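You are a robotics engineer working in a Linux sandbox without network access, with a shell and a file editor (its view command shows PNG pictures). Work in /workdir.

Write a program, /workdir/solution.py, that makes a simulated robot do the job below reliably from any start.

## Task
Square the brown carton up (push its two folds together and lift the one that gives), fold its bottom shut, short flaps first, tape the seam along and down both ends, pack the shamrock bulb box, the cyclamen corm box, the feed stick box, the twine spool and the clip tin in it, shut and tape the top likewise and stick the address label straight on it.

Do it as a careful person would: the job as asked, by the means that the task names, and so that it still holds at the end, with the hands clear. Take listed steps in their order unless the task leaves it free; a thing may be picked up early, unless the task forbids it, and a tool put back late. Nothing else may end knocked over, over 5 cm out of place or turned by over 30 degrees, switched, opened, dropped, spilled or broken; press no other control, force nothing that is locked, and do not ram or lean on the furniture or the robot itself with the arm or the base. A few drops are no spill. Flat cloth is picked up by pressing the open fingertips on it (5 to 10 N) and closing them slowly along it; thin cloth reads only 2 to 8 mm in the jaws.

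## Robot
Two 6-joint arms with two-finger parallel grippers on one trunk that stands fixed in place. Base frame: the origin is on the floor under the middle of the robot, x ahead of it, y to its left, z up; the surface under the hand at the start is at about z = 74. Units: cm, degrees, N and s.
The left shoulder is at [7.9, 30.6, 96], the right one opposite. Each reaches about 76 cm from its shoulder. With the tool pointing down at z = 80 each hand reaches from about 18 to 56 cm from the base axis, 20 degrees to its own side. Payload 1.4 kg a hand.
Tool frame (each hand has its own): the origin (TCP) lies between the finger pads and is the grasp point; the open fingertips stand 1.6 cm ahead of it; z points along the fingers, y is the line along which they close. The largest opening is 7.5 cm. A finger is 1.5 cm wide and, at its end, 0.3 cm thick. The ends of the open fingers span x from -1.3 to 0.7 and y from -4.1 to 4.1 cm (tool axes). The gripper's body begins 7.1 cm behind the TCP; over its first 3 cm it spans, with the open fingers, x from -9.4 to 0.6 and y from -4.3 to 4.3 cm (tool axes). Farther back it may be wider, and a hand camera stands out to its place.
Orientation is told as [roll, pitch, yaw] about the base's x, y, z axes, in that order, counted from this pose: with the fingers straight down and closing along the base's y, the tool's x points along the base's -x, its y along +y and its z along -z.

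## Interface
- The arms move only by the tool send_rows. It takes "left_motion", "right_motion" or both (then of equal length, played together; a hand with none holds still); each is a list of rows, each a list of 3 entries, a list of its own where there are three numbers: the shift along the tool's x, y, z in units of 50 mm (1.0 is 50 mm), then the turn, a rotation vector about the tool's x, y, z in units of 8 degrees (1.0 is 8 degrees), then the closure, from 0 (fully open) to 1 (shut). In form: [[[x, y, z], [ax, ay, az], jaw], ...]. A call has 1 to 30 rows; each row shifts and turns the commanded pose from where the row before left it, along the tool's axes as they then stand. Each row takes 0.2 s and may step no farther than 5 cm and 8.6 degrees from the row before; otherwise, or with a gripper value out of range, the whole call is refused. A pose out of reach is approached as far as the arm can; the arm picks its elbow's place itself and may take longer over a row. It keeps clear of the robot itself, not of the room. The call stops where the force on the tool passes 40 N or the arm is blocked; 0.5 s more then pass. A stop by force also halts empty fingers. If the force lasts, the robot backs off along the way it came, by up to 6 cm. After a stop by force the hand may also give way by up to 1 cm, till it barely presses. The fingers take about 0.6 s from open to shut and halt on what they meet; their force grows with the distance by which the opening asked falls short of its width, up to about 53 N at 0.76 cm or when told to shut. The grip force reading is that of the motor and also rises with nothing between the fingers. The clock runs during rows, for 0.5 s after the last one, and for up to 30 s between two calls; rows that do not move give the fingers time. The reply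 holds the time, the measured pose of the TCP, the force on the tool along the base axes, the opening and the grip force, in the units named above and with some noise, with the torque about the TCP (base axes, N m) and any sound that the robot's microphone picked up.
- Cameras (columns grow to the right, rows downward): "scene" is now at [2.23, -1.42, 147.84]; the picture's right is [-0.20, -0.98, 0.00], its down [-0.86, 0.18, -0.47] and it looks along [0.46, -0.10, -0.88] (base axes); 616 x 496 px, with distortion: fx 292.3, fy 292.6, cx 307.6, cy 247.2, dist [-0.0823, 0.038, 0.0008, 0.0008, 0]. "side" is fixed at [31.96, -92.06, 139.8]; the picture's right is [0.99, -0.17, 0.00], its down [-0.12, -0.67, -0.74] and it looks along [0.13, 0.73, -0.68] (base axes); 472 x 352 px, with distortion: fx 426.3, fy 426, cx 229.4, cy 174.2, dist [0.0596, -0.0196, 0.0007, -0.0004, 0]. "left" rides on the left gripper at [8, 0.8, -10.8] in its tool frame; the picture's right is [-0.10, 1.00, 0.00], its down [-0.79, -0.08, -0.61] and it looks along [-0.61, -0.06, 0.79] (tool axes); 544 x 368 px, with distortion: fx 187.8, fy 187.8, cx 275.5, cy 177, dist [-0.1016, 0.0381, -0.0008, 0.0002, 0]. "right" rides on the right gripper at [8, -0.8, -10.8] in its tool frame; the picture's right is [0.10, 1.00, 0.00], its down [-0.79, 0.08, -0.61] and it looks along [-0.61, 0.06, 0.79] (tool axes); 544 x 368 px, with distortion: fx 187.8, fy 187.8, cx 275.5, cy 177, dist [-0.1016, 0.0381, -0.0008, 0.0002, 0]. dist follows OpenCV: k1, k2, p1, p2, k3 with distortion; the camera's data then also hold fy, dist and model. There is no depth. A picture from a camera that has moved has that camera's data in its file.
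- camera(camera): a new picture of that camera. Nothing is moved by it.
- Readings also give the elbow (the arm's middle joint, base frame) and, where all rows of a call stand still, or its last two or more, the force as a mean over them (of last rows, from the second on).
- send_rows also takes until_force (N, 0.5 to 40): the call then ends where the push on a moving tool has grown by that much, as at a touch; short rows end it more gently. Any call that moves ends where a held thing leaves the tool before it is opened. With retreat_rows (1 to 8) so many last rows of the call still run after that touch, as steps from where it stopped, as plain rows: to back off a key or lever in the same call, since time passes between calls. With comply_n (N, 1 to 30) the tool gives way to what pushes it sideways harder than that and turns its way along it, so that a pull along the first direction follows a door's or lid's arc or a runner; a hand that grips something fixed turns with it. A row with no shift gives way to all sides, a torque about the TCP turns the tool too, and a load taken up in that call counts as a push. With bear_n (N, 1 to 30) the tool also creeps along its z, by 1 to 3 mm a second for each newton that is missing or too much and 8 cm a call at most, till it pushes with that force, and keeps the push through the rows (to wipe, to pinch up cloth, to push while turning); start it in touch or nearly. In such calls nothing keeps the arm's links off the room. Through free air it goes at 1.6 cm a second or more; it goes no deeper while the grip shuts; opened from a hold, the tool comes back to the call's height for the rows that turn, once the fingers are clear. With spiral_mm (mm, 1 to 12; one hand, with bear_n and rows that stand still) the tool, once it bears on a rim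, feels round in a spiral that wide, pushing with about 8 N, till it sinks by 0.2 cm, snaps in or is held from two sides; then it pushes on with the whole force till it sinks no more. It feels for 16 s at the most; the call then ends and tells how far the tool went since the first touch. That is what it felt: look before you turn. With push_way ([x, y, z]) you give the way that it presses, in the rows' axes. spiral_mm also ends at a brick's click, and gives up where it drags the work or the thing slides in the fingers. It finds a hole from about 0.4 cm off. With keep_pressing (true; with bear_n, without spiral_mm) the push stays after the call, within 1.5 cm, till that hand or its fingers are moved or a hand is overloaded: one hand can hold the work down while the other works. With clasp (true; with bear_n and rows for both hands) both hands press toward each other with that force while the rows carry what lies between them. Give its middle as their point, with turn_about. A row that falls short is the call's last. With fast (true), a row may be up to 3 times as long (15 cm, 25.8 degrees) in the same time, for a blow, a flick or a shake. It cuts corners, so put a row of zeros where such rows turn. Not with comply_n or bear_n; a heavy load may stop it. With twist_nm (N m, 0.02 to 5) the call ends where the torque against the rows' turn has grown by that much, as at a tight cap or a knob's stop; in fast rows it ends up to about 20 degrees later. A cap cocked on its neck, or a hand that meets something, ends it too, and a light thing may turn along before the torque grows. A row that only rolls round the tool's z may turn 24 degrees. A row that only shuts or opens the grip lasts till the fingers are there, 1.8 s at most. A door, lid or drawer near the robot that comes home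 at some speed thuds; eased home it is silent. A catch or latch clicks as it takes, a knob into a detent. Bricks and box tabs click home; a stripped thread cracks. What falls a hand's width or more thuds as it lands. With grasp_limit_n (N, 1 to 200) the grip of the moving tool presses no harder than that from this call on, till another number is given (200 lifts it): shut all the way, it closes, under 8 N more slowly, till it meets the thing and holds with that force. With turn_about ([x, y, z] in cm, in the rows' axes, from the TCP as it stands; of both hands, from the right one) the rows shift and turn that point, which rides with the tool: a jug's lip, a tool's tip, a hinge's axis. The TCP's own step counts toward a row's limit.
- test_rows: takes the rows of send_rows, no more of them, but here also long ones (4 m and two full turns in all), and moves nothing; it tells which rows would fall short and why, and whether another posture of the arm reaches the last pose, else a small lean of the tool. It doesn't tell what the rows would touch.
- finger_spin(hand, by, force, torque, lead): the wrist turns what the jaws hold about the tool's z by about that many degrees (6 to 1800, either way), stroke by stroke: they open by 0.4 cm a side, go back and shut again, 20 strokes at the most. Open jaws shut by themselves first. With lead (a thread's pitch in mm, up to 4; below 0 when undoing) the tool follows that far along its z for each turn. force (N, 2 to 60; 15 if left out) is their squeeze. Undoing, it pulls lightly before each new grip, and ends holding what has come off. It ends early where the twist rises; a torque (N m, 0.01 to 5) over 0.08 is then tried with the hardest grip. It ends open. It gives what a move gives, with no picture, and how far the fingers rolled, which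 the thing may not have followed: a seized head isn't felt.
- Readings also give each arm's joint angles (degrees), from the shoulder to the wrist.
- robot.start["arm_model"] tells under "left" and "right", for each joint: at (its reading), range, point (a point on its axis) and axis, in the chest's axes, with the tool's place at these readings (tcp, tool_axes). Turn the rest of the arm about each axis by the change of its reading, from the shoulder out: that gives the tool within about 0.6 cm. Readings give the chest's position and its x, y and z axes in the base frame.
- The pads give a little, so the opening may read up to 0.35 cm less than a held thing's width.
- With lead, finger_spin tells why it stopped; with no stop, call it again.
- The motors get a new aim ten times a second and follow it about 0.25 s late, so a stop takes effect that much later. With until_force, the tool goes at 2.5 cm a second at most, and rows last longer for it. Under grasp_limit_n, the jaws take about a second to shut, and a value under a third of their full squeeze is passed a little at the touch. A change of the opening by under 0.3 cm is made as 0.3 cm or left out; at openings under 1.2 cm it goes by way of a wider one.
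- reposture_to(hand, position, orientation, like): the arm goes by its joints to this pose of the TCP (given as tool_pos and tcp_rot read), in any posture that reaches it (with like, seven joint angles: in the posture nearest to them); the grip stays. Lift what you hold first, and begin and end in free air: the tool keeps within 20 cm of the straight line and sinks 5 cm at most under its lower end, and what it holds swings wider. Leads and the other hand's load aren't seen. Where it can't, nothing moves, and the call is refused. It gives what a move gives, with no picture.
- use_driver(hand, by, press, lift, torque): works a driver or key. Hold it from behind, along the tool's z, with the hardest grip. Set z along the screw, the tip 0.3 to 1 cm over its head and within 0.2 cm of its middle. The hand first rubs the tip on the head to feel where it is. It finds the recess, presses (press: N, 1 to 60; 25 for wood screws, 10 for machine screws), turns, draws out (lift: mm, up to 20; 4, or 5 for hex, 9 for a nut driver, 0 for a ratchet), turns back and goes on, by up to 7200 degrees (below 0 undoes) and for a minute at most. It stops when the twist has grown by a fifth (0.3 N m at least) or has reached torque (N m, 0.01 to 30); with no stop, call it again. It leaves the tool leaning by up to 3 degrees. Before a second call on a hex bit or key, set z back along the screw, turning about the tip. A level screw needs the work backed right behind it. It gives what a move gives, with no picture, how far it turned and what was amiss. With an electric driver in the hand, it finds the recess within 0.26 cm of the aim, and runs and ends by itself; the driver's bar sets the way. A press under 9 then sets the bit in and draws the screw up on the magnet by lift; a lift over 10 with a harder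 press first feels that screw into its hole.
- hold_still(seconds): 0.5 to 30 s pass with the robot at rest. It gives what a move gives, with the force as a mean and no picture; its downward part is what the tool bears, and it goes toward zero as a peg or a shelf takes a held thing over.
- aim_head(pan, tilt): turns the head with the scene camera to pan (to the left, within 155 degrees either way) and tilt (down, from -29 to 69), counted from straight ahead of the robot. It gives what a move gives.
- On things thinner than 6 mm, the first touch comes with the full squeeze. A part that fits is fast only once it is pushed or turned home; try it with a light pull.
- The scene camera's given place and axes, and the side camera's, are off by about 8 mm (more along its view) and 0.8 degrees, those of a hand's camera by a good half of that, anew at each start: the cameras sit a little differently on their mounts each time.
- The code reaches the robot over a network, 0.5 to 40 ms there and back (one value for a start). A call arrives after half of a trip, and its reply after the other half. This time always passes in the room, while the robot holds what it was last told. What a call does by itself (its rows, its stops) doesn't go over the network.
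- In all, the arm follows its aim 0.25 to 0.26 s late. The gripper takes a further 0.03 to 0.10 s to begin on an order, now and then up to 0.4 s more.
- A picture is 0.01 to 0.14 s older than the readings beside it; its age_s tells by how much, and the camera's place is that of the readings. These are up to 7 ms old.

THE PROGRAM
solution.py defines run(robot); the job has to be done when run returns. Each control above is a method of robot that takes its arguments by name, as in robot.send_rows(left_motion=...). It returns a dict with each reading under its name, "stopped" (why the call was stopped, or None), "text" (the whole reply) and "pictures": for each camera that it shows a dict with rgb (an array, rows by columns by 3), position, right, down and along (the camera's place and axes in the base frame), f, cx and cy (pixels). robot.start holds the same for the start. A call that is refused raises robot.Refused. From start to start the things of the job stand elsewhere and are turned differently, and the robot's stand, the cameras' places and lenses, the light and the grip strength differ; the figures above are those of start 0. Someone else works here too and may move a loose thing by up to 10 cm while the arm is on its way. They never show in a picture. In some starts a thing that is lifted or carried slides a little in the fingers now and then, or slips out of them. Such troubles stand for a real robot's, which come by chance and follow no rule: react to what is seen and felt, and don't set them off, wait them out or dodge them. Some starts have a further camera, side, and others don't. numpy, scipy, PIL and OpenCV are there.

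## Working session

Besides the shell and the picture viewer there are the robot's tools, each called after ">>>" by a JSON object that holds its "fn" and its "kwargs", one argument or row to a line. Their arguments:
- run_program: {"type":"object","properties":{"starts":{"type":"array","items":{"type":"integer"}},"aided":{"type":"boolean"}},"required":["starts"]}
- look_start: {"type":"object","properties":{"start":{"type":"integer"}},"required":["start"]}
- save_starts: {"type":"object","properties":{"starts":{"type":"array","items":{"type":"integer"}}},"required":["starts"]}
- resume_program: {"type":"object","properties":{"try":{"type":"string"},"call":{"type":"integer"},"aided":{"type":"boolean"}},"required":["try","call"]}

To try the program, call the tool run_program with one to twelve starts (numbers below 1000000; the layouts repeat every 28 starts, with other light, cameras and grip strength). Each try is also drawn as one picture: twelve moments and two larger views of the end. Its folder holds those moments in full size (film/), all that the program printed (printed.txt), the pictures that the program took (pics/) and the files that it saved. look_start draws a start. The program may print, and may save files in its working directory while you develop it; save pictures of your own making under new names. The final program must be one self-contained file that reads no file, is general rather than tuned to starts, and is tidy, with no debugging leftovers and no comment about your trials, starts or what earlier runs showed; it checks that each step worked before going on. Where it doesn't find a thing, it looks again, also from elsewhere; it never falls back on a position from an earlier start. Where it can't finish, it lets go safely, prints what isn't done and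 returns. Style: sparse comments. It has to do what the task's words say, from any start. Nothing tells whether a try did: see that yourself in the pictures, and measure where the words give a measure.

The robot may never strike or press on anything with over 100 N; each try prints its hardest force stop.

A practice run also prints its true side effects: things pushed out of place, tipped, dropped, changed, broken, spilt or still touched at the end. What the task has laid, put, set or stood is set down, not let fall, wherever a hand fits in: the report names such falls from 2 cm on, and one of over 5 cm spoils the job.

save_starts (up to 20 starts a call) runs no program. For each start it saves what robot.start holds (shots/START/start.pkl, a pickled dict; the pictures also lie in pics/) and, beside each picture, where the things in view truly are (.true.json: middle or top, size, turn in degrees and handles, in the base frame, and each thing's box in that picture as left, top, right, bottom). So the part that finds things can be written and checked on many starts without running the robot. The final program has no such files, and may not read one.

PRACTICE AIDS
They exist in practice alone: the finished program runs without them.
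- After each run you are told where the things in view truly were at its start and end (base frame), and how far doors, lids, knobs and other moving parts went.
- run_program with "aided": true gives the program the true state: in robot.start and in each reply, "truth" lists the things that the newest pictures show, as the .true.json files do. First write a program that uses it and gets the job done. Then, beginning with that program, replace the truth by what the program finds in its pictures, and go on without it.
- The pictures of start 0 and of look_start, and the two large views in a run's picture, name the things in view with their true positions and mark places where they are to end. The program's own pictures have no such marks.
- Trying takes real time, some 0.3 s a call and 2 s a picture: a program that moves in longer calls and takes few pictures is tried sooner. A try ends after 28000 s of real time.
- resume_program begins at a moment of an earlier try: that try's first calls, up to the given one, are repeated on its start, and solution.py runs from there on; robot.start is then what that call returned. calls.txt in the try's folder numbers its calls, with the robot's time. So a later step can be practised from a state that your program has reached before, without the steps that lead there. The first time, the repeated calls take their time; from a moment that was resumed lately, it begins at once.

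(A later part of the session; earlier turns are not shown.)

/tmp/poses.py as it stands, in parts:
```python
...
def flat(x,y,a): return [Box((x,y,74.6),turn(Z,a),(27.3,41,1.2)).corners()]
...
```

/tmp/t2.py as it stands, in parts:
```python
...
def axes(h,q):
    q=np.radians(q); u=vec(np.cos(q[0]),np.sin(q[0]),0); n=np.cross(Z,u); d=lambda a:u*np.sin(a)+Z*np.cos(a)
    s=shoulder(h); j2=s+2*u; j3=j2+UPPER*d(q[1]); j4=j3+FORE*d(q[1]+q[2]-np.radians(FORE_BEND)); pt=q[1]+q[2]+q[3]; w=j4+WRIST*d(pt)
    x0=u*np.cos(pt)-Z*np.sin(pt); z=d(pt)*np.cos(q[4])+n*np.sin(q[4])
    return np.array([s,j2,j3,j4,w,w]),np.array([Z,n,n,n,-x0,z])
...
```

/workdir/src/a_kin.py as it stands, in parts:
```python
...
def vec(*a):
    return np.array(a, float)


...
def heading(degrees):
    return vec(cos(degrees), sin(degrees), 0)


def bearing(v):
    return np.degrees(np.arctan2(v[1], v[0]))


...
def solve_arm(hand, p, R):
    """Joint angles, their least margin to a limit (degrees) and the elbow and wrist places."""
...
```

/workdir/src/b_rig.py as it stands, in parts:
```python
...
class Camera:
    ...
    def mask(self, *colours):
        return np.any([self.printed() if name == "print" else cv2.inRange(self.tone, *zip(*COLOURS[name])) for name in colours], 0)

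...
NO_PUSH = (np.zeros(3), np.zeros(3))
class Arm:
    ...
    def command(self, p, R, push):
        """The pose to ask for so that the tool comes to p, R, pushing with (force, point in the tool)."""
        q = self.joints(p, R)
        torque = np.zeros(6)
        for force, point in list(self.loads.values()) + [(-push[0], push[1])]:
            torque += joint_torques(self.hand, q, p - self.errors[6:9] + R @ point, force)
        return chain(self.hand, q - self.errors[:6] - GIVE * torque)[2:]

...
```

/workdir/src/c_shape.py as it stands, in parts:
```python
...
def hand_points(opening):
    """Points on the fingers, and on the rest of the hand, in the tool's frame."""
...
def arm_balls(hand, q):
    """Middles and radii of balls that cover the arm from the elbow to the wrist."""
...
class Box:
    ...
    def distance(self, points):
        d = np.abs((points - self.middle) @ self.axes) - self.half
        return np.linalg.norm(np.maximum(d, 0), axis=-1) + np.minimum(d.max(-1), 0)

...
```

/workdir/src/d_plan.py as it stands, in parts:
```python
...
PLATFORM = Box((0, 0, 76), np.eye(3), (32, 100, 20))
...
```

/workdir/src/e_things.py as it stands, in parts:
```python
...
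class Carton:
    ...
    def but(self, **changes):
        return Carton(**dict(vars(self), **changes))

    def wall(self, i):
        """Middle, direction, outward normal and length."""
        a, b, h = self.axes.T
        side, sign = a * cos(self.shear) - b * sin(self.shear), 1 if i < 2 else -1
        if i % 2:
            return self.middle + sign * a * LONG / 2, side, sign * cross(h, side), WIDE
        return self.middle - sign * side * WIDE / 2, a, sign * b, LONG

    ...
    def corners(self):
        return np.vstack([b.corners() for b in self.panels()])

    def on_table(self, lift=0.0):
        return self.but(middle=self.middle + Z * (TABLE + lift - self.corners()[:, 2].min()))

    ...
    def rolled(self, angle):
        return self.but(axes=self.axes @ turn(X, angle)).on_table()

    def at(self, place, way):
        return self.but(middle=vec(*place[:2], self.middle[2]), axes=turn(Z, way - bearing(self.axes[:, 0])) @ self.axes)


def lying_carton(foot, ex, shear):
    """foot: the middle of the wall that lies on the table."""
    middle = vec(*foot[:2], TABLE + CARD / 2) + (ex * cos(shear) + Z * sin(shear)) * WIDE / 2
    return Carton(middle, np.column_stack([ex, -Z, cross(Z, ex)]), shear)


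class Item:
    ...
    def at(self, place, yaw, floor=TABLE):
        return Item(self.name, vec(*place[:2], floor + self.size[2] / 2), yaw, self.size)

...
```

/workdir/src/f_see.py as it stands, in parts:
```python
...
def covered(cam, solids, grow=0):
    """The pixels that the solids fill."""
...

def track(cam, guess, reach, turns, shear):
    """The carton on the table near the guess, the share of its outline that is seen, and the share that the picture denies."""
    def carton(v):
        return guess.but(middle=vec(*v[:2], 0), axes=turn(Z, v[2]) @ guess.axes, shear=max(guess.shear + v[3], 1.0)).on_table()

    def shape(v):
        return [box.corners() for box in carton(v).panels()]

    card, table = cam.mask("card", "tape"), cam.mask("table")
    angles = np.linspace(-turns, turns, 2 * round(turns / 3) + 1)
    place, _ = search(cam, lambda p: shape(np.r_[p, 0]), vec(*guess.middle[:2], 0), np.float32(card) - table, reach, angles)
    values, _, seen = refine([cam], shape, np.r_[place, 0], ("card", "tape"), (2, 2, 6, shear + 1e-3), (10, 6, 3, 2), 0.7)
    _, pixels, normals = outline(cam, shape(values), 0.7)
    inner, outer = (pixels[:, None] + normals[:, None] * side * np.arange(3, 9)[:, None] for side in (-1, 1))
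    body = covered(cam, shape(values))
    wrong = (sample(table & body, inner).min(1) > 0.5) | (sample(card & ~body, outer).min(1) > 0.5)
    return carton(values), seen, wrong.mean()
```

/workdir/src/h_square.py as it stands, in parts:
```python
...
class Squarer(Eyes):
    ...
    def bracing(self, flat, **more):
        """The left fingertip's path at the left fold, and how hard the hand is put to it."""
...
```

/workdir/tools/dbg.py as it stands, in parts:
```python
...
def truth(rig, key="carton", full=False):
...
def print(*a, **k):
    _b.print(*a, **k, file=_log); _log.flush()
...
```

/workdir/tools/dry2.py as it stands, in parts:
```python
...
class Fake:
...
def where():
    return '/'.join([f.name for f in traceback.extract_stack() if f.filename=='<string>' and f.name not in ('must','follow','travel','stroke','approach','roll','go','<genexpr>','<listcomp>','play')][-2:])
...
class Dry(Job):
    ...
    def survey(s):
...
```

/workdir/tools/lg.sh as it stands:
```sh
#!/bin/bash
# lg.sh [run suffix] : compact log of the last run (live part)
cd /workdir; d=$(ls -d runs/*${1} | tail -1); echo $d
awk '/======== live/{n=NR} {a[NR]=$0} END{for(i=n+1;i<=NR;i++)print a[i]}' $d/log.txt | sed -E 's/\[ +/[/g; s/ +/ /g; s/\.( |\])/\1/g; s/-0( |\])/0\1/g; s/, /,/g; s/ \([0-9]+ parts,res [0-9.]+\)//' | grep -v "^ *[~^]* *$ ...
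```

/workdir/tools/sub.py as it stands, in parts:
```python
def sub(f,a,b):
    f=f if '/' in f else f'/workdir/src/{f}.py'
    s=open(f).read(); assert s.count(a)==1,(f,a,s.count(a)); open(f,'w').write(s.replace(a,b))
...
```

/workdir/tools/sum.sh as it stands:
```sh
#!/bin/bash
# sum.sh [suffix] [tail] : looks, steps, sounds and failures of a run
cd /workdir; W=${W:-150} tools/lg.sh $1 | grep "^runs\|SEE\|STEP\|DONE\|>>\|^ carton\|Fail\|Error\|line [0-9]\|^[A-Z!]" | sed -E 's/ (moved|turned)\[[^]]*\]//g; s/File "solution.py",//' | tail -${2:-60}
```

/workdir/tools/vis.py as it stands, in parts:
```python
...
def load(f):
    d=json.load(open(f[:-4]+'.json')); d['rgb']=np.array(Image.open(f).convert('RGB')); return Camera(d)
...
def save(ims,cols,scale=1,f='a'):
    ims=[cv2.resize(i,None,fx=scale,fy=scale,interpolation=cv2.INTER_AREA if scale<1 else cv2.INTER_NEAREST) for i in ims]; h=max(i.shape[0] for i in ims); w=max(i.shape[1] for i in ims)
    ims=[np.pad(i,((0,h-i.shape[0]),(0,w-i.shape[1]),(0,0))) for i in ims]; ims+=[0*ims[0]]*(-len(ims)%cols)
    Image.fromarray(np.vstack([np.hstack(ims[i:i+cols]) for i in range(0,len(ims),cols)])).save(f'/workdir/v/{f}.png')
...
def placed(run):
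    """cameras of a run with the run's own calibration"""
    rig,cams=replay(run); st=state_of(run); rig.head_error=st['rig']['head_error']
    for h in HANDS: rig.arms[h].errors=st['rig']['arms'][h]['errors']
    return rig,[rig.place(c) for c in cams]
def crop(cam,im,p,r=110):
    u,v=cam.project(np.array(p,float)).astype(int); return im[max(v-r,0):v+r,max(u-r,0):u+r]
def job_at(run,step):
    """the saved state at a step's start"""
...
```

```bash
cd /workdir; W=200 tools/lg.sh 103_start20 | sed -n '/#71/,/#84/p' | head -40; echo; W=200 tools/lg.sh 103_start17 | sed -n '/STEP 1/,$p' | grep -v "^ carton" | tail -42
```

```text
#71 171s go<rest | l p[26.1 46.3 101.9] e[0.1 0.3 -0.1] a0 F[1 0 2] o5.92
#72 176s go<slide | r p[46.9 -41.8 81.9] e[-0.1 0 0.1] a1 F[-6 2 0] o7.51
#73 SEE slide<open_up carton [46.7 -40.6 74.5] way -67.3 shear 2 fits 0.65/0.00
 carton [47.1 -40.1 74.8] moved[0.4 0.6 0.3] turned[0 0 0] shear 2 flaps [[0,0,0,0],[0,0,0,0]]
#75 184s slide<open_up | r p[43.8 -42.6 77.1] e[1 0 0.2] a2 F[1 0 2] o7.51
#76 185s slide<open_up | r p[42.8 -42.3 82.5] e[-0.1 0.2 -0.4] a1 F[-4 1 -1] o7.51
#77 SEE slide<open_up carton [45.1 -40.8 74.5] way -70.0 shear 2 fits 0.64/0.00
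 carton [45.5 -40.2 74.8] moved[0.4 0.6 0.3] turned[0 0 0] shear 2 flaps [[0,0,0,0],[0,0,0,0]]
#78 188s go<slide | r p[45.5 -42.7 82 ] e[-0.1 -0.2 0.1] a0 F[-7 1 0] o7.51
#79 SEE slide<open_up carton [45.1 -40.8 74.5] way -69.9 shear 2 fits 0.62/0.00
 carton [45.5 -40.2 74.8] moved[0.4 0.6 0.3] turned[0 0 0] shear 2 flaps [[0,0,0,0],[0,0,0,0]]
#80 195s slide<open_up | r p[42.7 -43.1 77.1] e[0.6 0.1 0.2] a2 F[3 -1 1] o7.51
#81 196s slide<open_up | r p[41.9 -42.9 82.4] e[-0.1 0.3 -0.5] a1 F[1 0 -2] o7.51
#82 SEE slide<open_up carton [44 -40.8 74.5] way -71.6 shear 2 fits 0.64/0.00
 carton [44.4 -40.2 74.8] moved[0.4 0.6 0.3] turned[0 0 0] shear 2 flaps [[0,0,0,0],[0,0,0,0]]
#83 199s go<slide | r p[44.4 -42.7 81.8] e[0 -0.2 -0.1] a0 F[-4 2 0] o7.51
#84 SEE slide<open_up carton [44 -40.8 74.5] way -71.6 shear 2 fits 0.64/0.00

=== STEP 1 squaring the carton at call 46 clock 104 cpu 5
#47 110s go<rest | l p[25.9 46.2 102 ] e[-0.1 0.2 0 ] a0 F[3 2 2] o7.51
#48 116s go<slide | r p[40.4 -34.1 82.1] e[0.1 0 0.2] a0 F[0 0 2] o7.51
#49 SEE slide<open_up carton [39.9 -33 74.5] way -65.5 shear 2 fits 0.56/0.01
#50 122s slide<open_up | r p[38.2 -34.8 77.1] e[0.5 0.1 0.2] a1 F[-3 0 1] o7.51
#51 123s slide<open_up | r p[37.5 -34.5 82.5] e[-0.1 0.3 -0.4] a1 F[1 0 -2] o7.51
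#52 SEE slide<open_up carton [39.2 -33.1 74.5] way -66.6 shear 2 fits 0.58/0.01
#53 125s go<slide | r p[39.6 -35 81.8] e[-0.2 -0.1 -0.1] a1 F[-2 1 0] o7.51
#54 SEE slide<open_up carton [39.2 -33.1 74.5] way -66.5 shear 2 fits 0.53/0.00
#55 132s slide<open_up | r p[37.9 -35.5 77.1] e[0.5 0 0.2] a1 F[0 0 2] o7.51
#56 133s slide<open_up | r p[37.3 -35.5 82.6] e[-0.1 0 -0.3] a0 F[-1 0 -2] o7.51
#57 SEE slide<open_up carton [38.2 -33.3 74.5] way -68.8 shear 2 fits 0.54/0.01
#58 135s go<slide | r p[38.7 -35 81.9] e[0 0 0] a1 F[0 0 0] o7.51
#59 SEE slide<open_up carton [38.2 -33.3 74.5] way -68.8 shear 2 fits 0.54/0.00
#61 142s slide<open_up | r p[35.7 -35.8 77.1] e[0.8 -0.1 0.2] a2 F[1 1 2] o7.51
#62 143s slide<open_up | r p[34.8 -35.6 82.4] e[-0.1 0.1 -0.4] a0 F[2 0 -2] o7.51
#63 SEE slide<open_up carton [36.6 -33.5 74.5] way -73.3 shear 2 fits 0.49/0.00
#65 154s go<square | l p[27.2 -12.1 81.9] e[0.1 0 0.5] a1 F[1 -3 0] o0.0
#66 160s go<square | r p[39.6 -57.1 81.9] e[-0.1 0 0.1] a0 F[-2 4 1] o0.0
#67 SEE square<open_up carton [36.3 -32.8 74.5] way -72.9 shear 2 fits 0.60/0.02
 >> #68 left hand out of reach,approached as far as the arm can: row 2 (row 2: the arm would meet the robot's body; short by 1.2 cm and 0.0 degrees)
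 >> #69 left hand out of reach,approached as far as the arm can: row 1 (row 1: the arm would meet the robot's body; short by 3.0 cm and 0.0 degrees)
#69 162s play<square | l p[27.1 -12.1 80.5] e[0 0 4.1] a0 F[1 0 1] o0.0
#69 162s square<open_up | l p[27.1 -12.1 80.5] e[0 0 4.1] a0 F[1 0 1] o0.0
Traceback (most recent call last):
 File "solution.py",line 2268,in run
 try: _run(Proxy(robot,None,0))
 File "solution.py",line 2263,in run
 step()
 File "solution.py",line 1971,in open_up
 elif self.square((0.5,0.62,0.38)[attempt % 3]):
 File "solution.py",line 1272,in square
 self.must({"left": [(left[0][0] + Z,)]},step=1.5)
 File "solution.py",line 1195,in must
 raise Failed(f"a move was cut short: {self.rig.last['stopped'] or 'out of reach'}")
<run_path>.Failed: a move was cut short: out of reach
```

```bash
cd /workdir; cat tools/dryall.sh; ls tools exp | tr '\n' ' '; cat tools/dry*.py | head -120; nproc
```

```text
#!/bin/bash
cd /workdir; export OMP_NUM_THREADS=1 OPENBLAS_NUM_THREADS=1
L=${2:-"[n for n in range(28) if n not in (5,14)]"}
python3 tools/dry2.py "$L[::2]" $1 > /tmp/d0.txt 2>&1 & python3 tools/dry2.py "$L[1::2]" $1 > /tmp/d1.txt 2>&1; wait; cat /tmp/d0.txt /tmp/d1.txt
exp: e1.py e10.py e11.py e12.py e13.py e14.py e15.py e16.py e17.py e18.py e19.py e2.py e20.py e21.py e22.py e23.py e24.py e25.py e26.py e27.py e28.py e29.py e3.py e30.py e31.py e32.py e33.py e4.py e5.py e6.py e7.py e8.py e9.py e9b.py job.py peek.py pre1.py probe.py x1.py x2.py  tools: at.py cal.py clasp.py dbg.py devcal.py drawlay.py dry.py dry2.py dry_more.py dryall.sh grip.py gunsearch.py heard.py inhand.py last.sh layouts.py lg.sh ls_starts.py meet.py mk.sh mont.py off.py offline.sh reach.py rollfit.py sc.sh sub.py sum.sh tables.pkl tables.py trace.py vis.py zoom.py """Runs solution.py with an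 ideal fake robot (no physics) to catch planning errors."""
import sys,os,runpy,pickle,numpy as np,time
os.makedirs('/tmp/dry',exist_ok=True); os.chdir('/tmp/dry')
G=runpy.run_path('/workdir/solution.py'); g=G['run'].__globals__; g['DRY']=True
class Fake:
    Refused=RuntimeError
    def __init__(s,start): s.start=start; s.pose=None
    def state(s):
        rig=g['Rig'].me
        r=dict(rig.last); r.update(stopped=None,text='',pictures=s.start['pictures']); return r
    def send_rows(s,**k):
        r=s.state(); rig=g['Rig'].me
        for h in g['HANDS']:
            if h+'_motion' in k:
                p,R=s.at.get(h) or rig.cmd[h]; p=p.copy(); low=99
                for d,w,j in k[h+'_motion']:
                    p=p+R@np.array(d)*5; R=R@g['from_rotvec'](np.array(w)*8); low=min(low,g['margin'](h,p,R))
                if low<4: g['print'](f'!! {h} margin {low:.0f} at',p.round(1),g['solve_arm'](h,p,R)[0].round())
                s.at[h]=(p,R); r[h+'_tool_pos']=p; r[h+'_tcp_rot']=g['to_rpy'](R); r[h+'_opening']=max(7.5*(1-j),s.hold.get(h,0))
        return r
    at={}; hold={}
    def camera(s,camera): return dict(pictures=s.start['pictures'],truth=[],text='')
    def hold_still(s,seconds): return s.state()
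    def aim_head(s,pan,tilt): return s.state()
old=g['Rig'].__init__
def init(self,robot): old(self,robot); g['Rig'].me=self
g['Rig'].__init__=init
g['show']=lambda *a,**k:None; g['true_carton']=lambda c:c
n=sys.argv[1] if len(sys.argv)>1 else '4'
start=pickle.load(open(f'/workdir/shots/{n}/start.pkl','rb'))
sys.path.insert(0,'/workdir/tools'); from layouts import layout
start['truth']=list(layout(n).values())
t=time.time(); G['run'](Fake(start)); print(''.join(l[:200].rstrip()+'\n' for l in open('log.txt') if not l.startswith('    ') ),f'{time.time()-t:.0f}s')
"""Kinematic dry run of the whole job with ideal perception: dry2.py layouts [-v] [upto step]"""
import sys,time,traceback
exec(open('/workdir/tools/vis.py').read())
TB=pickle.load(open('/workdir/tools/tables.pkl','rb'))
GUNS={1:(53.9,-45,-4),2:(61,-69,-14),9:(50,-55,7),13:(50,-69,10),20:(47,-73,29),23:(49,-53,29),4:(50,-49,10),5:(50,-49,10),14:(50,-49,10)}
import os
if os.path.exists('/workdir/tools/guns.txt'): GUNS.update({int(l.split()[0]):tuple(map(float,l.split()[1:4])) for l in open('/workdir/tools/guns.txt')})
V='-v' in sys.argv
class Fake:
    def __init__(s,start): s.start=dict(start); s.at={}; s.rows=0; s.calls=0
    def send_rows(s,**k):
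        r=dict(J.rig.last); r.update(stopped=None,text=''); s.calls+=1
        for h in HANDS:
            if h+'_motion' in k:
                p,R=s.at.get(h) or J.rig.cmd[h]; p=p.copy()
                for d,w,j in k[h+'_motion']:
                    p=p+R@np.array(d)*5; R=R@from_rotvec(np.array(w)*8)
                s.at[h]=(p,R); r[h+'_tool_pos']=p; r[h+'_tcp_rot']=to_rpy(R); r[h+'_opening']=max(7.5*(1-j),J.width if j==1 else 0); n=len(k[h+'_motion'])
        s.rows+=n; return r
    def hold_still(s,seconds): return J.rig.last
    def aim_head(s,pan,tilt): return J.rig.last
def where():
    return '/'.join([f.name for f in traceback.extract_stack() if f.filename=='<string>' and f.name not in ('must','follow','travel','stroke','approach','roll','go','<genexpr>','<listcomp>','play')][-2:])
def flag(kind,v):
    k=(STEP,where(),kind); FL[k]=max(FL.get(k,0),v)
class Dry(Job):
    width=0
    def survey(s):
        L=layout(N); tb=TB[N][0].copy(); tb[1]={12:30,27:35}.get(N,tb[1]); s.table=tb=np.round(tb/5)*5; fl=true_flat(N); s.carton=lying_carton(fl,heading(fl[2]),2)
        po=poster_box(TB[N][1] if N in (1,2,9,13,20,23) else vec(tb[0]+43,tb[1]-60,0))
        s.room.boxes={"table":table_box(*tb,8),"poster":Box(po.middle+po.axes[:,0],po.axes,po.half*2+(3,2,2))}
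        t=L['address label']; s.feeder=vec(*t['centre'][:2],t['yaw']+90); s.room.boxes.update(feeder_boxes(s.feeder,7.5))
        g=vec(*fl[:2],0)+heading(fl[2])*43+heading(fl[2]+90)*5
        s.gun=vec(*GUNS.get(N,(min(g[0],60),g[1],np.clip(fl[2]+100,-15,29)))); s.room.boxes.update(gun_boxes(s.gun))
        for k in ITEMS: s.note(Item(k,L[k]['centre'],L[k]['yaw'],ITEMS[k][1]))
        s.rest(*HANDS,poses=ASIDE)
    def seek(s,name,*a): s.width=ITEMS[name][1][1] if name in ITEMS else 2.3
    def see_gun(s,*a): return True
    def see_carton(s,*g,**k): s.carton=g[0] if g else s.carton; return s.carton
    def relay(s,item,*a):
        Job.relay(s,item,*a); NOTE.append(f"{item.name[:2]}>{s.items[item.name].middle[0]:.0f},{s.items[item.name].middle[1]:.0f}")
exec(open('/workdir/tools/dry_more.py').read())
Rig.look=lambda s,n:None
_stroke=Room.stroke
def stroke(s,hand,*a,**k):
    r=_stroke(s,hand,*a,**k)
    if s.cost>CT and 'opening_place' not in where() and 'drag' not in where(): flag('cost'+hand[0],s.cost)
    return r
Room.stroke=stroke; CT=12
_play=Rig.play
def play(s,tracks,options):
    for h,t in tracks.items():
        for p,R,j,push in t[::2]+t[-1:]:
            c=s.arms[h].command(p,R,push); r=reachable(h,*c,push[1]); e=np.linalg.norm(rotvec(c[1].T@r[1]))+5*np.linalg.norm(c[0]+c[1]@push[1]-r[0]-r[1]@push[1])
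            if e>4: flag('reach'+h[0],e)
            pts=np.vstack([*hand_points(round(max(7.5*(1-j),0),1)),J.room.held[h]])@R.T+p
            for k,b in J.room.boxes.items():
                d=b.distance(pts).min()
                if d<0.1 and k!='table' and not (k.startswith('gun') and 'gun' in where()) and not (k.startswith('feeder l') and 'label' in where()) and not (k.startswith('item') and (where().endswith('drag') or np.linalg.norm((b.middle-p)[:2])<2.5 or where().endswith(('stow','stow/release')))): flag('hit'+h[0]+' '+k.replace('item ','')[:8],0.3-d)
    return _play(s,tracks,options)
Rig.play=play
upto=int(sys.argv[2]) if len(sys.argv)>2 and sys.argv[2].isdigit() else 99
for N in eval(sys.argv[1]):
    fake=Fake(pickle.load(open(f'/workdir/shots/{N}/start.pkl','rb'))); J=Dry(fake); FL={}; NOTE=[]; t0=time.time(); err=''
    try:
        for STEP,(name,f) in enumerate(J.steps()[:upto]): f(); NOTE+=['|'] if STEP==1 else []
    except Exception as e: err=f'FAIL {STEP} {e} '+'/'.join(f.name for f in traceback.extract_tb(e.__traceback__)[1:]) if isinstance(e,Failed) else traceback.format_exc()
    print(f"{N}: r{J.roll_spot} s{J.spot} p{J.pack_spot} {' '.join(NOTE)} {time.time()-t0:.0f}s",err)
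    if FL: print('    ','; '.join(f"{k[0]}:{k[1]} {k[2]} {v:.{1 if v<5 else 0}f}" for k,v in FL.items()),flush=True)
import warnings; warnings.simplefilter('ignore')
_path=Room.path
def path(s,hand,q0,q1,gap,wanted):
    try: return _path(s,hand,q0,q1,gap,wanted)
    except Failed:
        for q in (q0,q1):
            p,R=chain(hand,q)[2:]; pts=np.vstack([*hand_points(7.5*(1-J.rig.goal[hand][2]))])@R.T+p
            near=sorted((b.distance(pts).min().round(1),k) for k,b in list(s.boxes.items())+[(f'c{i}',b) for i,b in enumerate(J.carton.panels())])[:2]
            print('   path',hand,q.round(),p.round(),round(gap(q),1),[(float(a),b) for a,b in near])
        raise
Room.path=path

def slide(s,there): NOTE.append(f"slide{(there.middle-s.carton.middle)[:2].round()}{bearing(there.axes[:,0])-bearing(s.carton.axes[:,0]):.0f}"); Job.slide(s,there)
Dry.slide=slide

def drag(s,item):
    r=Job.drag(s,item); NOTE.append(f"drag-{item.name[:2]}{(s.items[item.name].middle-item.middle)[:2].round()}" if r else f"nodrag-{item.name[:2]}"); return r
Dry.drag=drag
2
```

```bash
cd /workdir; cp -r src old/src14; cat > /tmp/sq.py <<'E'
import sys
src=open('/workdir/tools/dry2.py').read().split("upto=int(")[0]
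exec(src)
for N in eval(sys.argv[1]):
    fake=Fake(pickle.load(open(f'/workdir/shots/{N}/start.pkl','rb'))); J=Dry(fake); FL={}; NOTE=[]; STEP=0
    J.survey(); flat=J.carton; foot,way=flat.wall(0)[0],bearing(flat.axes[:,0])
    def cs(f): return [round(plan(f,skip=('item',))[1],1) for plan in (J.bracing,J.cracking,J.raising)]
    c=cs(flat); t=f"{N}: foot {foot[:2].round()} way {way:.0f} front {J.table[0]} feeder {J.feeder[:2].round()} {[float(x) for x in c]}"
    if max(c)>4:
        for d in ((-4,0,0),(-8,0,0),(-4,4,0),(-4,-4,0),(0,-4,0),(0,0,-85-way),(-4,0,-85-way)):
            t+=f" {d[0]},{d[1]},{d[2]:.0f}:{max(cs(lying_carton(foot+vec(*d[:2],0),heading(way+d[2]),2))):.0f}"
    print(t,flush=True)
E
export OMP_NUM_THREADS=1 OPENBLAS_NUM_THREADS=1; python3 /tmp/sq.py "range(0,28,2)" > /tmp/a0 & python3 /tmp/sq.py "range(1,28,2)" > /tmp/a1; wait; cat /tmp/a0 /tmp/a1 | sort -n
```

```text
0: foot [ 42. -27.] way -89 front 30.0 feeder [63. -5.] [0.1, 2.0, 0.4]
1: foot [ 46. -10.] way -107 front 25.0 feeder [55. 17.] [14.6, 0.0, 0.9] -4,0,0:2 -8,0,0:16 -4,4,0:7 -4,-4,0:2 0,-4,0:0 0,0,22:17 -4,0,22:14
2: foot [ 52. -22.] way -97 front 35.0 feeder [68. -2.] [0.0, 0.0, 0.4]
3: foot [ 52. -16.] way -88 front 35.0 feeder [65.  4.] [0.1, 2.0, 0.4]
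4: foot [50. -6.] way -90 front 30.0 feeder [59. 14.] [0.2, 6.1, 0.5] -4,0,0:3 -8,0,0:1 -4,4,0:0 -4,-4,0:12 0,-4,0:16 0,0,5:14 -4,0,5:9
5: foot [50. -6.] way -90 front 30.0 feeder [59. 14.] [0.2, 6.1, 0.5] -4,0,0:3 -8,0,0:1 -4,4,0:0 -4,-4,0:12 0,-4,0:16 0,0,5:14 -4,0,5:9
6: foot [ 35. -27.] way -71 front 25.0 feeder [58. -3.] [5.0, 2.0, 0.4] -4,0,0:56 -8,0,0:58 -4,4,0:56 -4,-4,0:56 0,-4,0:12 0,0,-14:0 -4,0,-14:3
7: foot [ 54. -16.] way -90 front 35.0 feeder [64.  4.] [0.2, 2.0, 0.4]
8: foot [ 48. -16.] way -67 front 30.0 feeder [60.  9.] [0.1, 29.1, 1.1] -4,0,0:15 -8,0,0:8 -4,4,0:6 -4,-4,0:18 0,-4,0:27 0,0,-18:1 -4,0,-18:0
9: foot [ 37. -19.] way -73 front 25.0 feeder [53.  9.] [0.1, 16.9, 0.4] -4,0,0:27 -8,0,0:58 -4,4,0:27 -4,-4,0:27 0,-4,0:20 0,0,-12:12 -4,0,-12:0
10: foot [ 46. -24.] way -115 front 25.0 feeder [54. -1.] [115.9, 2.0, 0.4] -4,0,0:20 -8,0,0:12 -4,4,0:21 -4,-4,0:11 0,-4,0:55 0,0,30:8 -4,0,30:26
11: foot [ 47. -20.] way -79 front 30.0 feeder [53.  8.] [0.0, 2.0, 0.4]
12: foot [ 49. -25.] way -89 front 35.0 feeder [62.  4.] [0.1, 2.0, 0.4]
13: foot [ 55. -28.] way -100 front 30.0 feeder [59. -6.] [65.2, 4.4, 0.4] -4,0,0:6 -8,0,0:0 -4,4,0:8 -4,-4,0:12 0,-4,0:49 0,0,15:53 -4,0,15:27
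14: foot [50. -6.] way -90 front 30.0 feeder [59. 14.] [0.2, 6.1, 0.5] -4,0,0:3 -8,0,0:1 -4,4,0:0 -4,-4,0:12 0,-4,0:16 0,0,5:14 -4,0,5:9
15: foot [ 52. -14.] way -112 front 30.0 feeder [58.  9.] [152.1, 2.0, 1.0] -4,0,0:41 -8,0,0:5 -4,4,0:40 -4,-4,0:16 0,-4,0:58 0,0,27:14 -4,0,27:22
16: foot [ 44. -16.] way -90 front 25.0 feeder [54.  4.] [0.2, 2.0, 0.4]
17: foot [ 37. -25.] way -65 front 25.0 feeder [56. -1.] [6.1, 5.8, 0.4] -4,0,0:58 -8,0,0:59 -4,4,0:58 -4,-4,0:58 0,-4,0:20 0,0,-20:0 -4,0,-20:0
18: foot [ 54. -18.] way -76 front 35.0 feeder [62.  6.] [0.0, 28.1, 1.3] -4,0,0:14 -8,0,0:3 -4,4,0:4 -4,-4,0:15 0,-4,0:31 0,0,-9:6 -4,0,-9:0
19: foot [ 50. -15.] way -109 front 30.0 feeder [64.  8.] [1.7, 2.0, 0.5]
20: foot [ 44. -32.] way -67 front 25.0 feeder [55. -7.] [0.1, 73.1, 17.3] -4,0,0:58 -8,0,0:36 -4,4,0:31 -4,-4,0:94 0,-4,0:129 0,0,-18:7 -4,0,-18:0
21: foot [ 54. -17.] way -111 front 30.0 feeder [61.  6.] [114.9, 2.0, 0.7] -4,0,0:26 -8,0,0:2 -4,4,0:20 -4,-4,0:11 0,-4,0:68 0,0,26:22 -4,0,26:28
22: foot [ 44. -22.] way -90 front 25.0 feeder [54. -1.] [0.2, 2.0, 0.4]
23: foot [40. -8.] way -71 front 25.0 feeder [56. 13.] [0.1, 19.7, 0.4] -4,0,0:8 -8,0,0:53 -4,4,0:12 -4,-4,0:5 0,-4,0:26 0,0,-14:0 -4,0,-14:0
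24: foot [ 40. -21.] way -92 front 20.0 feeder [53.  3.] [0.1, 2.0, 0.4]
25: foot [ 50. -24.] way -70 front 30.0 feeder [55.  5.] [0.1, 30.0, 0.7] -4,0,0:11 -8,0,0:3 -4,4,0:4 -4,-4,0:25 0,-4,0:45 0,0,-15:0 -4,0,-15:0
26: foot [ 44. -12.] way -90 front 25.0 feeder [54.  9.] [0.2, 2.0, 0.4]
27: foot [ 50. -14.] way -89 front 35.0 feeder [60.  4.] [0.2, 2.0, 0.4]
```

```bash
cd /workdir; cat src/c_shape.py; cat > /tmp/t.py <<'E'
exec(open('/workdir/tools/vis.py').read())
J,rs=job_at('103_start17',1)
ex=heading(-72.9); flat=lying_carton(vec(36.3,-32.8,0)-ex*8.67,ex,2); J.carton=flat
print(J.rig.arms['left'].errors)
for plan in (J.bracing,J.cracking,J.raising): print(plan(flat,skip=('item',))[1])
path=J.bracing(flat)[0]; p,R=path[0][:2]; print(p,R)
arm=J.rig.arms['left']
for up in (6,4.5,3,0):
    c=arm.command(p+Z*up,R,NO_PUSH); q=solve_arm('left',*c)[0]; b,r=arm_balls('left',q)
    pts=np.vstack(hand_points(0))@c[1].T+c[0]
    print(up,q,(PLATFORM.distance(b)-r).round(1),PLATFORM.distance(pts).min(),pts[PLATFORM.distance(pts).argmin()])
print(rs[68][2]['left_joint angles'],rs[68][2]['left_elbow'])
E
python3 /tmp/t.py
```

```text
def edge_points(corners, closed=False, step=1.0):
    corners = np.array(list(corners) + [corners[0]] * closed, float)
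    return np.vstack([np.linspace(a, b, int(np.linalg.norm(b - a) / step) + 2) for a, b in zip(corners, corners[1:])])


@lru_cache(64)
def hand_points(opening):
    """Points on the fingers, and on the rest of the hand, in the tool's frame."""
    fingers, body = [], []
    for side in (-1, 1):
        for inner in (0, 1):
            outline = [(0.7, 2.8, -6), (0.7, 2.8, -4.7), (0.7, 0.3, 1.6), (-0.6, 0.3, 1.6), (-3, 1.2, -1.2), (-6.5, 2.4, -4), (-9.4, 2.8, -5.3)]
            fingers.append(edge_points([(x, side * (opening / 2 + y * (1 - inner)), z) for x, y, z in outline], True))
    for z in (-6, -8.4):
        body.append(edge_points([(0.6, 4.5, z), (-9.4, 4.5, z), (-9.4, -4.5, z), (0.6, -4.5, z)], True, 1.5))
    ring = np.radians(np.arange(0, 360, 45))
    for z in (-10.5, -13, -16, -19):
        body.append(np.column_stack([2.9 * np.cos(ring) - HAND_SIDE, 2.9 * np.sin(ring), z + 0 * ring]))
    body.append(edge_points([(-1.5, 0, -12.2), (8, 0, -12.2)]))
    for y in (-1.9, 1.9):
        body.append([(7.3, y, -12), (8.9, y, -10.4), (10.5, y, -12), (8.9, y, -13.6)])
    return np.vstack(fingers), np.vstack(body)


def arm_balls(hand, q):
    """Middles and radii of balls that cover the arm from the elbow to the wrist."""
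    points, axes = chain(hand, q)[:2]
    along = (points[3] - points[2]) / FORE
    crook = points[2] + along * 4.5 + cross(along, axes[2]) * 4.8
    middles = np.vstack([np.linspace(points[1], points[2], 5), np.linspace(crook, points[3], 6), points[4], points[4] + axes[4] * 4.5])
    return middles, vec(4.5, 4.5, 4.5, 4.5, 5.5, 5.3, 4.2, 3.7, 3.5, 3.5, 4, 3.3, 3.3)


class Box:
    def __init__(self, middle, axes, size, name=""):
        self.middle, self.axes, self.half, self.name = np.array(middle, float), axes, np.array(size, float) / 2, name

    def distance(self, points):
        d = np.abs((points - self.middle) @ self.axes) - self.half
        return np.linalg.norm(np.maximum(d, 0), axis=-1) + np.minimum(d.max(-1), 0)

    def corners(self):
        signs = np.array([(i, j, k) for i in (-1, 1) for j in (-1, 1) for k in (-1, 1)])
        return self.middle + (signs * self.half) @ self.axes.T
[-0.53  0.1   0.06  2.63  2.23  0.56  0.45  0.23 -0.5   0.01  0.2  -0.12  0.01  0.6  -0.2 ]
19.217938049413533
2.168122766612771
0.3917456705590712
[ 26.69 -11.51  75.42] [[ 0.96  0.23  0.12]
 [ 0.26 -0.79 -0.55]
 [-0.03  0.57 -0.82]]
6 [-67.04  27.35 120.28  -4.54  -7.74  94.36] [ 5.5 11.4 17.2 23.1 27.9 28.5 26.  23.  19.6 16.1 12.2  7.7 10.7] -0.3929782348542066 [15.61 -8.1  85.19]
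4.5 [-67.04  29.78 120.97  -7.67  -7.74  94.36] [ 5.5 11.2 17.  22.7 27.4 27.6 25.  21.8 18.4 14.7 10.7  6.3  9.3] -0.40589160140000047 [15.35 -6.66 85.59]
3 [-67.04  32.35 121.47 -10.73  -7.74  94.36] [ 5.5 11.1 16.7 22.2 26.8 26.6 23.9 20.7 17.1 13.4  9.2  5.   8. ] -0.6495784387134425 [15.35 -6.67 84.09]
0 [-67.04  37.82 121.85 -16.58  -7.74  94.36] [ 5.5 10.7 15.9 21.1 25.4 24.5 21.6 18.2 14.5 10.6  6.3  2.6  5.6] -0.6468815860047723 [15.35 -6.67 81.09]
[67.0, 30.0, 0.0, 118.7, -5.7, 82.7, -94.3] [11.9, 16.0, 118.91]
```

```bash
cd /workdir; head -30 src/a_kin.py; cat tools/sub.py; for s in 3 7 15; do W=170 tools/sum.sh 103_start$s 400 | grep -A1 "SEE carry<stand" | cut -c1-150 | grep -v "^--"; done; sed -n 140,150p tools/vis.py; grep -n "def true_carton" -A14 tools/dbg.py
```

```text
import re
from functools import lru_cache, partial
from itertools import product

import numpy as np
import cv2
from scipy.optimize import least_squares
from scipy.spatial.distance import cdist
from scipy.spatial.transform import Rotation

HANDS = ("left", "right")
X, Y, Z = np.eye(3)
DOWN = np.diag([-1.0, 1.0, -1.0])


def vec(*a):
    return np.array(a, float)


def unit(v):
    v = np.asarray(v, float)
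    return v / np.linalg.norm(v)


def turn(axis, degrees):
    return Rotation.from_rotvec(unit(axis) * np.radians(degrees)).as_matrix()


def rpy(roll, pitch, yaw):
    return Rotation.from_euler("xyz", [roll, pitch, yaw], degrees=True).as_matrix() @ DOWN
def sub(f,a,b):
    f=f if '/' in f else f'/workdir/src/{f}.py'
    s=open(f).read(); assert s.count(a)==1,(f,a,s.count(a)); open(f,'w').write(s.replace(a,b))
def cut(f,a,b,new):
    f=f if '/' in f else f'/workdir/src/{f}.py'
    s=open(f).read(); i=s.index(a); j=s.index(b,i) if b else len(s); open(f,'w').write(s[:i]+new+s[j:])
#138 SEE carry<stand carton [51.5 -20.2 82.9] way -91.1 shear 88 fits 0.82/0.03
 carton [51.6 -20.1 82.9] shear 87 flaps [[0,0,0,0],[0,0,0,1]]
#147 SEE carry<stand carton [51 -19.3 87.7] way -86.4 shear 85 fits 0.79/0.01 0.52/0.19
 carton [51.4 -19.1 87.6] shear 86 flaps [[0,0,0,0],[0,0,0,1]]
#272 SEE carry<stand carton [51.6 -19 87.7] way -92.5 shear 90 fits 0.82/0.00
 carton [51.9 -18.7 87.6] shear 91 flaps [[90,90,90,90],[0,0,0,1]]
#281 SEE carry<stand carton [50.7 -19 82.9] way -93.4 shear 90 fits 0.74/0.02 0.55/0.05
 carton [51.2 -18.7 82.9] shear 91 flaps [[90,90,90,90],[0,0,0,1]]
#284 SEE carry<stand carton [50.7 -19 82.9] way -93.2 shear 90 fits 0.74/0.02
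 carton [51.2 -18.7 82.9] shear 91 flaps [[90,90,90,90],[0,0,0,1]]
#293 SEE carry<stand carton [41.2 -17.6 82.9] way -95.4 shear 90 fits 0.71/0.00 0.78/0.00
 carton [45.2 -17.6 79.2] shear 91 flaps [[90,90,90,90],[0,0,0,1]]
#308 SEE carry<stand carton [51.3 -19.3 82.9] way -90.3 shear 90 fits 0.80/0.03
 carton [55.3 -19 79.2] shear 91 flaps [[90,90,90,90],[0,2,1,2]]
#317 SEE carry<stand carton [42.5 -17.2 82.9] way -107.0 shear 90 fits 0.75/0.00 0.86/0.00
 carton [50.8 -19.3 82.9] shear 91 flaps [[90,90,90,90],[1,2,1,2]]
#333 SEE carry<stand carton [51.4 -18.9 82.9] way -91.5 shear 90 fits 0.84/0.03
 carton [59.9 -18.9 82.9] shear 91 flaps [[90,90,90,90],[1,1,0,1]]
#342 SEE carry<stand carton [44.7 -17.5 79.3] way -93.6 shear 90 fits 0.91/0.00 0.90/0.00
 carton [45.1 -17.3 87.6] shear 91 flaps [[90,90,90,90],[1,1,0,4]]
#109 SEE carry<stand carton [51.8 -18.2 82.9] way -92.8 shear 91 fits 0.82/0.03
 carton [51.6 -18.2 82.8] shear 89 flaps [[0,0,0,0],[0,0,0,0]]
#118 SEE carry<stand carton [51.3 -18.2 87.7] way -89.9 shear 86 fits 0.75/0.00 0.51/0.16
 carton [51.4 -18 87.6] shear 88 flaps [[0,0,0,0],[0,0,0,0]]
#241 SEE carry<stand carton [51.9 -17.9 87.7] way -92.7 shear 90 fits 0.74/0.00
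 carton [51.8 -17.9 87.6] shear 90 flaps [[90,90,90,90],[0,0,0,0]]
#250 SEE carry<stand carton [51.3 -17.8 82.9] way -93.5 shear 90 fits 0.82/0.02 0.62/0.05
 carton [51.5 -17.9 82.9] shear 90 flaps [[90,90,90,90],[0,0,0,0]]
#254 SEE carry<stand carton [51.3 -17.8 82.9] way -93.4 shear 90 fits 0.82/0.02
 carton [51.4 -17.9 82.9] shear 90 flaps [[90,90,90,90],[0,0,0,0]]
#263 SEE carry<stand carton [41 -17.2 82.9] way -94.0 shear 90 fits 0.82/0.00 0.86/0.00
 carton [44.7 -17.2 79.3] shear 90 flaps [[90,90,90,90],[0,0,0,0]]
#278 SEE carry<stand carton [50 -18.5 82.9] way -83.3 shear 90 fits 0.75/0.02
 carton [53.7 -17.9 79.3] shear 90 flaps [[90,90,90,90],[0,1,0,2]]
#287 SEE carry<stand carton [39.8 -16.9 82.9] way -93.7 shear 90 fits 0.78/0.00 0.79/0.00
 carton [48.3 -17.5 82.9] shear 90 flaps [[90,90,90,90],[0,2,1,1]]
#302 SEE carry<stand carton [51.9 -17.9 82.9] way -92.9 shear 90 fits 0.78/0.03
 carton [60.1 -18.3 82.9] shear 90 flaps [[90,90,90,90],[1,1,0,1]]
#109 SEE carry<stand carton [46.8 -17.1 82.9] way -93.2 shear 90 fits 0.83/0.02
 carton [46.7 -17.5 82.8] shear 88 flaps [[0,0,0,1],[0,0,0,0]]
#118 SEE carry<stand carton [46.3 -17 87.7] way -89.7 shear 89 fits 0.80/0.02 0.57/0.22
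 carton [46.5 -17.4 87.6] shear 89 flaps [[0,0,0,1],[0,0,0,0]]
#243 SEE carry<stand carton [46.6 -16.8 87.7] way -92.7 shear 90 fits 0.74/0.01
 carton [46.6 -17.2 87.6] shear 89 flaps [[90,90,90,90],[0,0,0,0]]
#252 SEE carry<stand carton [46.1 -16.5 82.9] way -92.3 shear 90 fits 0.81/0.02 0.62/0.04
 carton [46.5 -17 82.9] shear 89 flaps [[90,90,90,90],[0,0,0,0]]
#255 SEE carry<stand carton [46.1 -16.5 82.9] way -92.4 shear 90 fits 0.80/0.01
 carton [46.5 -17 82.9] shear 89 flaps [[90,90,90,90],[0,0,0,0]]
#264 SEE carry<stand carton [43 -16.8 79.3] way -93.2 shear 90 fits 0.90/0.00 0.87/0.00
 carton [43.3 -17.1 79.2] shear 89 flaps [[90,90,90,90],[0,0,0,0]]
95:def true_carton(guess):
96-    obs=[];a=guess.shear;fl=guess.flaps.copy();W=('front','right','back','left')
97-    for t in Proxy.me.newest.get("truth", []):
98-        w=t['name'].split()
99-        if t['name']=='brown carton': obs.append((None,0,t['centre']))
100-        elif 'carton' in w and w[-1]=='wall':
101-            obs.append((None,W.index(w[2]),t['centre'])); a=180-t['now'] if w[2]=='back' else t['now']
102-        elif 'carton' in w and w[-1]=='flap':
103-            e=int(w[3]=='top'); fl[e,W.index(w[2])]=t['now']; obs.append((e,W.index(w[2]),t['pivot']))
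104-    def make(x): return Carton(guess.middle+x[:3],from_rotvec(x[3:6])@guess.axes,a,fl)
105-    def f(x):
106-        c=make(x); return np.r_[np.concatenate([(c.wall(i)[0] if e is None else c.flap(e,i)[0])-p for e,i,p in obs]),x*.002]
107-    r=least_squares(f,np.zeros(6)); c=make(r.x)
108-    print(f"     carton {c.middle.round(1)} moved{r.x[:3].round(1)} turned{r.x[3:].round(0)} shear {a:.0f} flaps {fl.round().astype(int).tolist()} ({len(obs)} parts, res {np.abs(r.fun).max():.1f})")
109-    return c
```

```bash
cd /workdir; cat > /tmp/e.py <<'E'
exec(open('/workdir/tools/sub.py').read())
sub('a_kin','from scipy.optimize','from scipy import ndimage\nfrom scipy.optimize')
s=open('/workdir/src/f_see.py').read()
s=s.replace('''def track(cam, guess''','''def mottle(cam, carton):
    """How much the card's brightness varies within the panels as they would be seen. This tells poses with like outlines apart."""
    panels = carton.panels()
    pixels = 2 * np.argwhere((cam.mask("card") & covered(cam, [box.corners() for box in panels]))[::2, ::2])
    if not len(pixels):
        return 1.0
    rays, depths = cam.rays(pixels[:, ::-1]), []
    for box in panels:
        start, ways = (cam.pos - box.middle) @ box.axes, rays @ box.axes
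        far = -start[2] / ways[:, 2]
        depths.append(np.where((np.abs(start + ways * far[:, None])[:, :2] < box.half[:2] + 0.3).all(1), far, np.inf))
    faces, light = np.argmin(depths, 0), cam.tone[(*pixels.T, 2)]
    return np.abs(light - ndimage.median(light, faces, range(len(panels)))[faces]).mean()


def track(cam, guess''')
open('/workdir/src/f_see.py','w').write(s)
E
python3 /tmp/e.py; cat > /tmp/t.py <<'E'
exec(open('/workdir/tools/vis.py').read())
import subprocess
for run in sys.argv[1:]:
    rig,cams=placed(run); cams={c.n:c for c in cams}
    L=[l for l in open(f'/workdir/runs/{run}/log.txt') if 'SEE carry<stand' in l and l.split('fits')[1].count('/')>=2]
    for k,l in enumerate(L[:3]):
        n=int(l.split()[0][1:]); cam=cams[n]; c=cam.truth.get('brown carton')
        m=[float(x) for x in l.split('[')[1].split(']')[0].split()]; way=float(l.split('way')[1].split()[0])
        base=lying_carton(vec(0,0,0),heading(way),90)
        up=max((base.rolled(a) for a in (90,-90)),key=lambda c:c.axes[2,2]); down=up.rolled(180)
        if k==0: hyp=[down,base]
        else:
            fl=np.zeros((2,4)); fl[0]=90; down=down.but(flaps=fl).on_table()
            r=max((90,-90),key=lambda a: down.rolled(a).axes[:,2]@(Z+X*.5)); ly=down.rolled(r); u=ly.rolled(r)
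            hyp=[ly,down] if k==1 else [u,ly]
        if k==2 and m[2]>80: m[0]+=3.8
        out=''
        for h in hyp:
            f,seen,wrong=track(cam,h.at(m,way),4,14,0); out+=f" | {seen:.2f} {wrong:.2f} mot {mottle(cam,f):.3f} d {np.linalg.norm((f.middle-m)[:2]):.1f}"
        print(run,n,k,out)
E
python3 /tmp/t.py 103_start3 103_start7 103_start15 103_start2 103_start6 103_start22 103_start8 103_start11
```

```text
103_start3 147 0  | 0.68 0.01 mot 0.070 d 1.1 | 0.44 0.22 mot 0.067 d 5.4
103_start3 281 1  | 0.75 0.02 mot 0.046 d 0.0 | 0.54 0.05 mot 0.054 d 3.7
103_start3 293 2  | 0.72 0.00 mot 0.087 d 0.3 | 0.78 0.00 mot 0.102 d 3.8
103_start7 118 0  | 0.70 0.00 mot 0.065 d 0.8 | 0.51 0.16 mot 0.064 d 5.3
103_start7 250 1  | 0.82 0.02 mot 0.044 d 0.0 | 0.62 0.05 mot 0.049 d 3.7
103_start7 263 2  | 0.81 0.00 mot 0.084 d 0.2 | 0.85 0.00 mot 0.098 d 3.9
103_start15 118 0  | 0.81 0.02 mot 0.072 d 0.1 | 0.54 0.24 mot 0.076 d 4.9
103_start15 252 1  | 0.81 0.02 mot 0.045 d 0.0 | 0.61 0.04 mot 0.051 d 3.8
103_start15 264 2  | 0.90 0.00 mot 0.096 d 0.1 | 0.86 0.00 mot 0.111 d 3.7
103_start2 123 0  | 0.59 0.03 mot 0.084 d 2.0 | 0.30 0.29 mot 0.072 d 4.8
103_start2 255 1  | 0.53 0.03 mot 0.051 d 2.0 | 0.38 0.04 mot 0.064 d 3.7
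103_start2 267 2  | 0.45 0.00 mot 0.094 d 1.7 | 0.55 0.00 mot 0.106 d 4.3
103_start6 131 0  | 0.66 0.00 mot 0.071 d 1.0 | 0.39 0.26 mot 0.079 d 5.3
103_start6 264 1  | 0.79 0.02 mot 0.044 d 0.0 | 0.57 0.05 mot 0.051 d 3.6
103_start6 276 2  | 0.90 0.00 mot 0.090 d 0.0 | 0.77 0.00 mot 0.106 d 3.6
103_start22 120 0  | 0.67 0.00 mot 0.068 d 0.6 | 0.40 0.24 mot 0.075 d 5.1
103_start22 253 1  | 0.78 0.03 mot 0.044 d 0.0 | 0.62 0.05 mot 0.050 d 3.7
103_start22 266 2  | 0.84 0.00 mot 0.084 d 0.0 | 0.69 0.00 mot 0.099 d 3.6
103_start8 205 0  | 0.73 0.00 mot 0.075 d 0.9 | 0.50 0.18 mot 0.075 d 5.4
103_start8 337 1  | 0.79 0.01 mot 0.045 d 0.0 | 0.61 0.01 mot 0.050 d 3.8
103_start8 350 2  | 0.89 0.00 mot 0.094 d 0.1 | 0.82 0.00 mot 0.110 d 3.6
```

```bash
cd /workdir; cat > /tmp/t.py <<'E'
exec(open('/workdir/tools/vis.py').read())
ims=[]
for run,ns in (('103_start3',(281,293,317)),('103_start2',(123,255,267))):
    rig,cams=placed(run); cams={c.n:c for c in cams}
    for n in ns: ims.append(crop(cams[n],cams[n].rgb,(47,-19,84),95))
save(ims,3,2)
E
python3 /tmp/t.py
```

```text
(no output)
```

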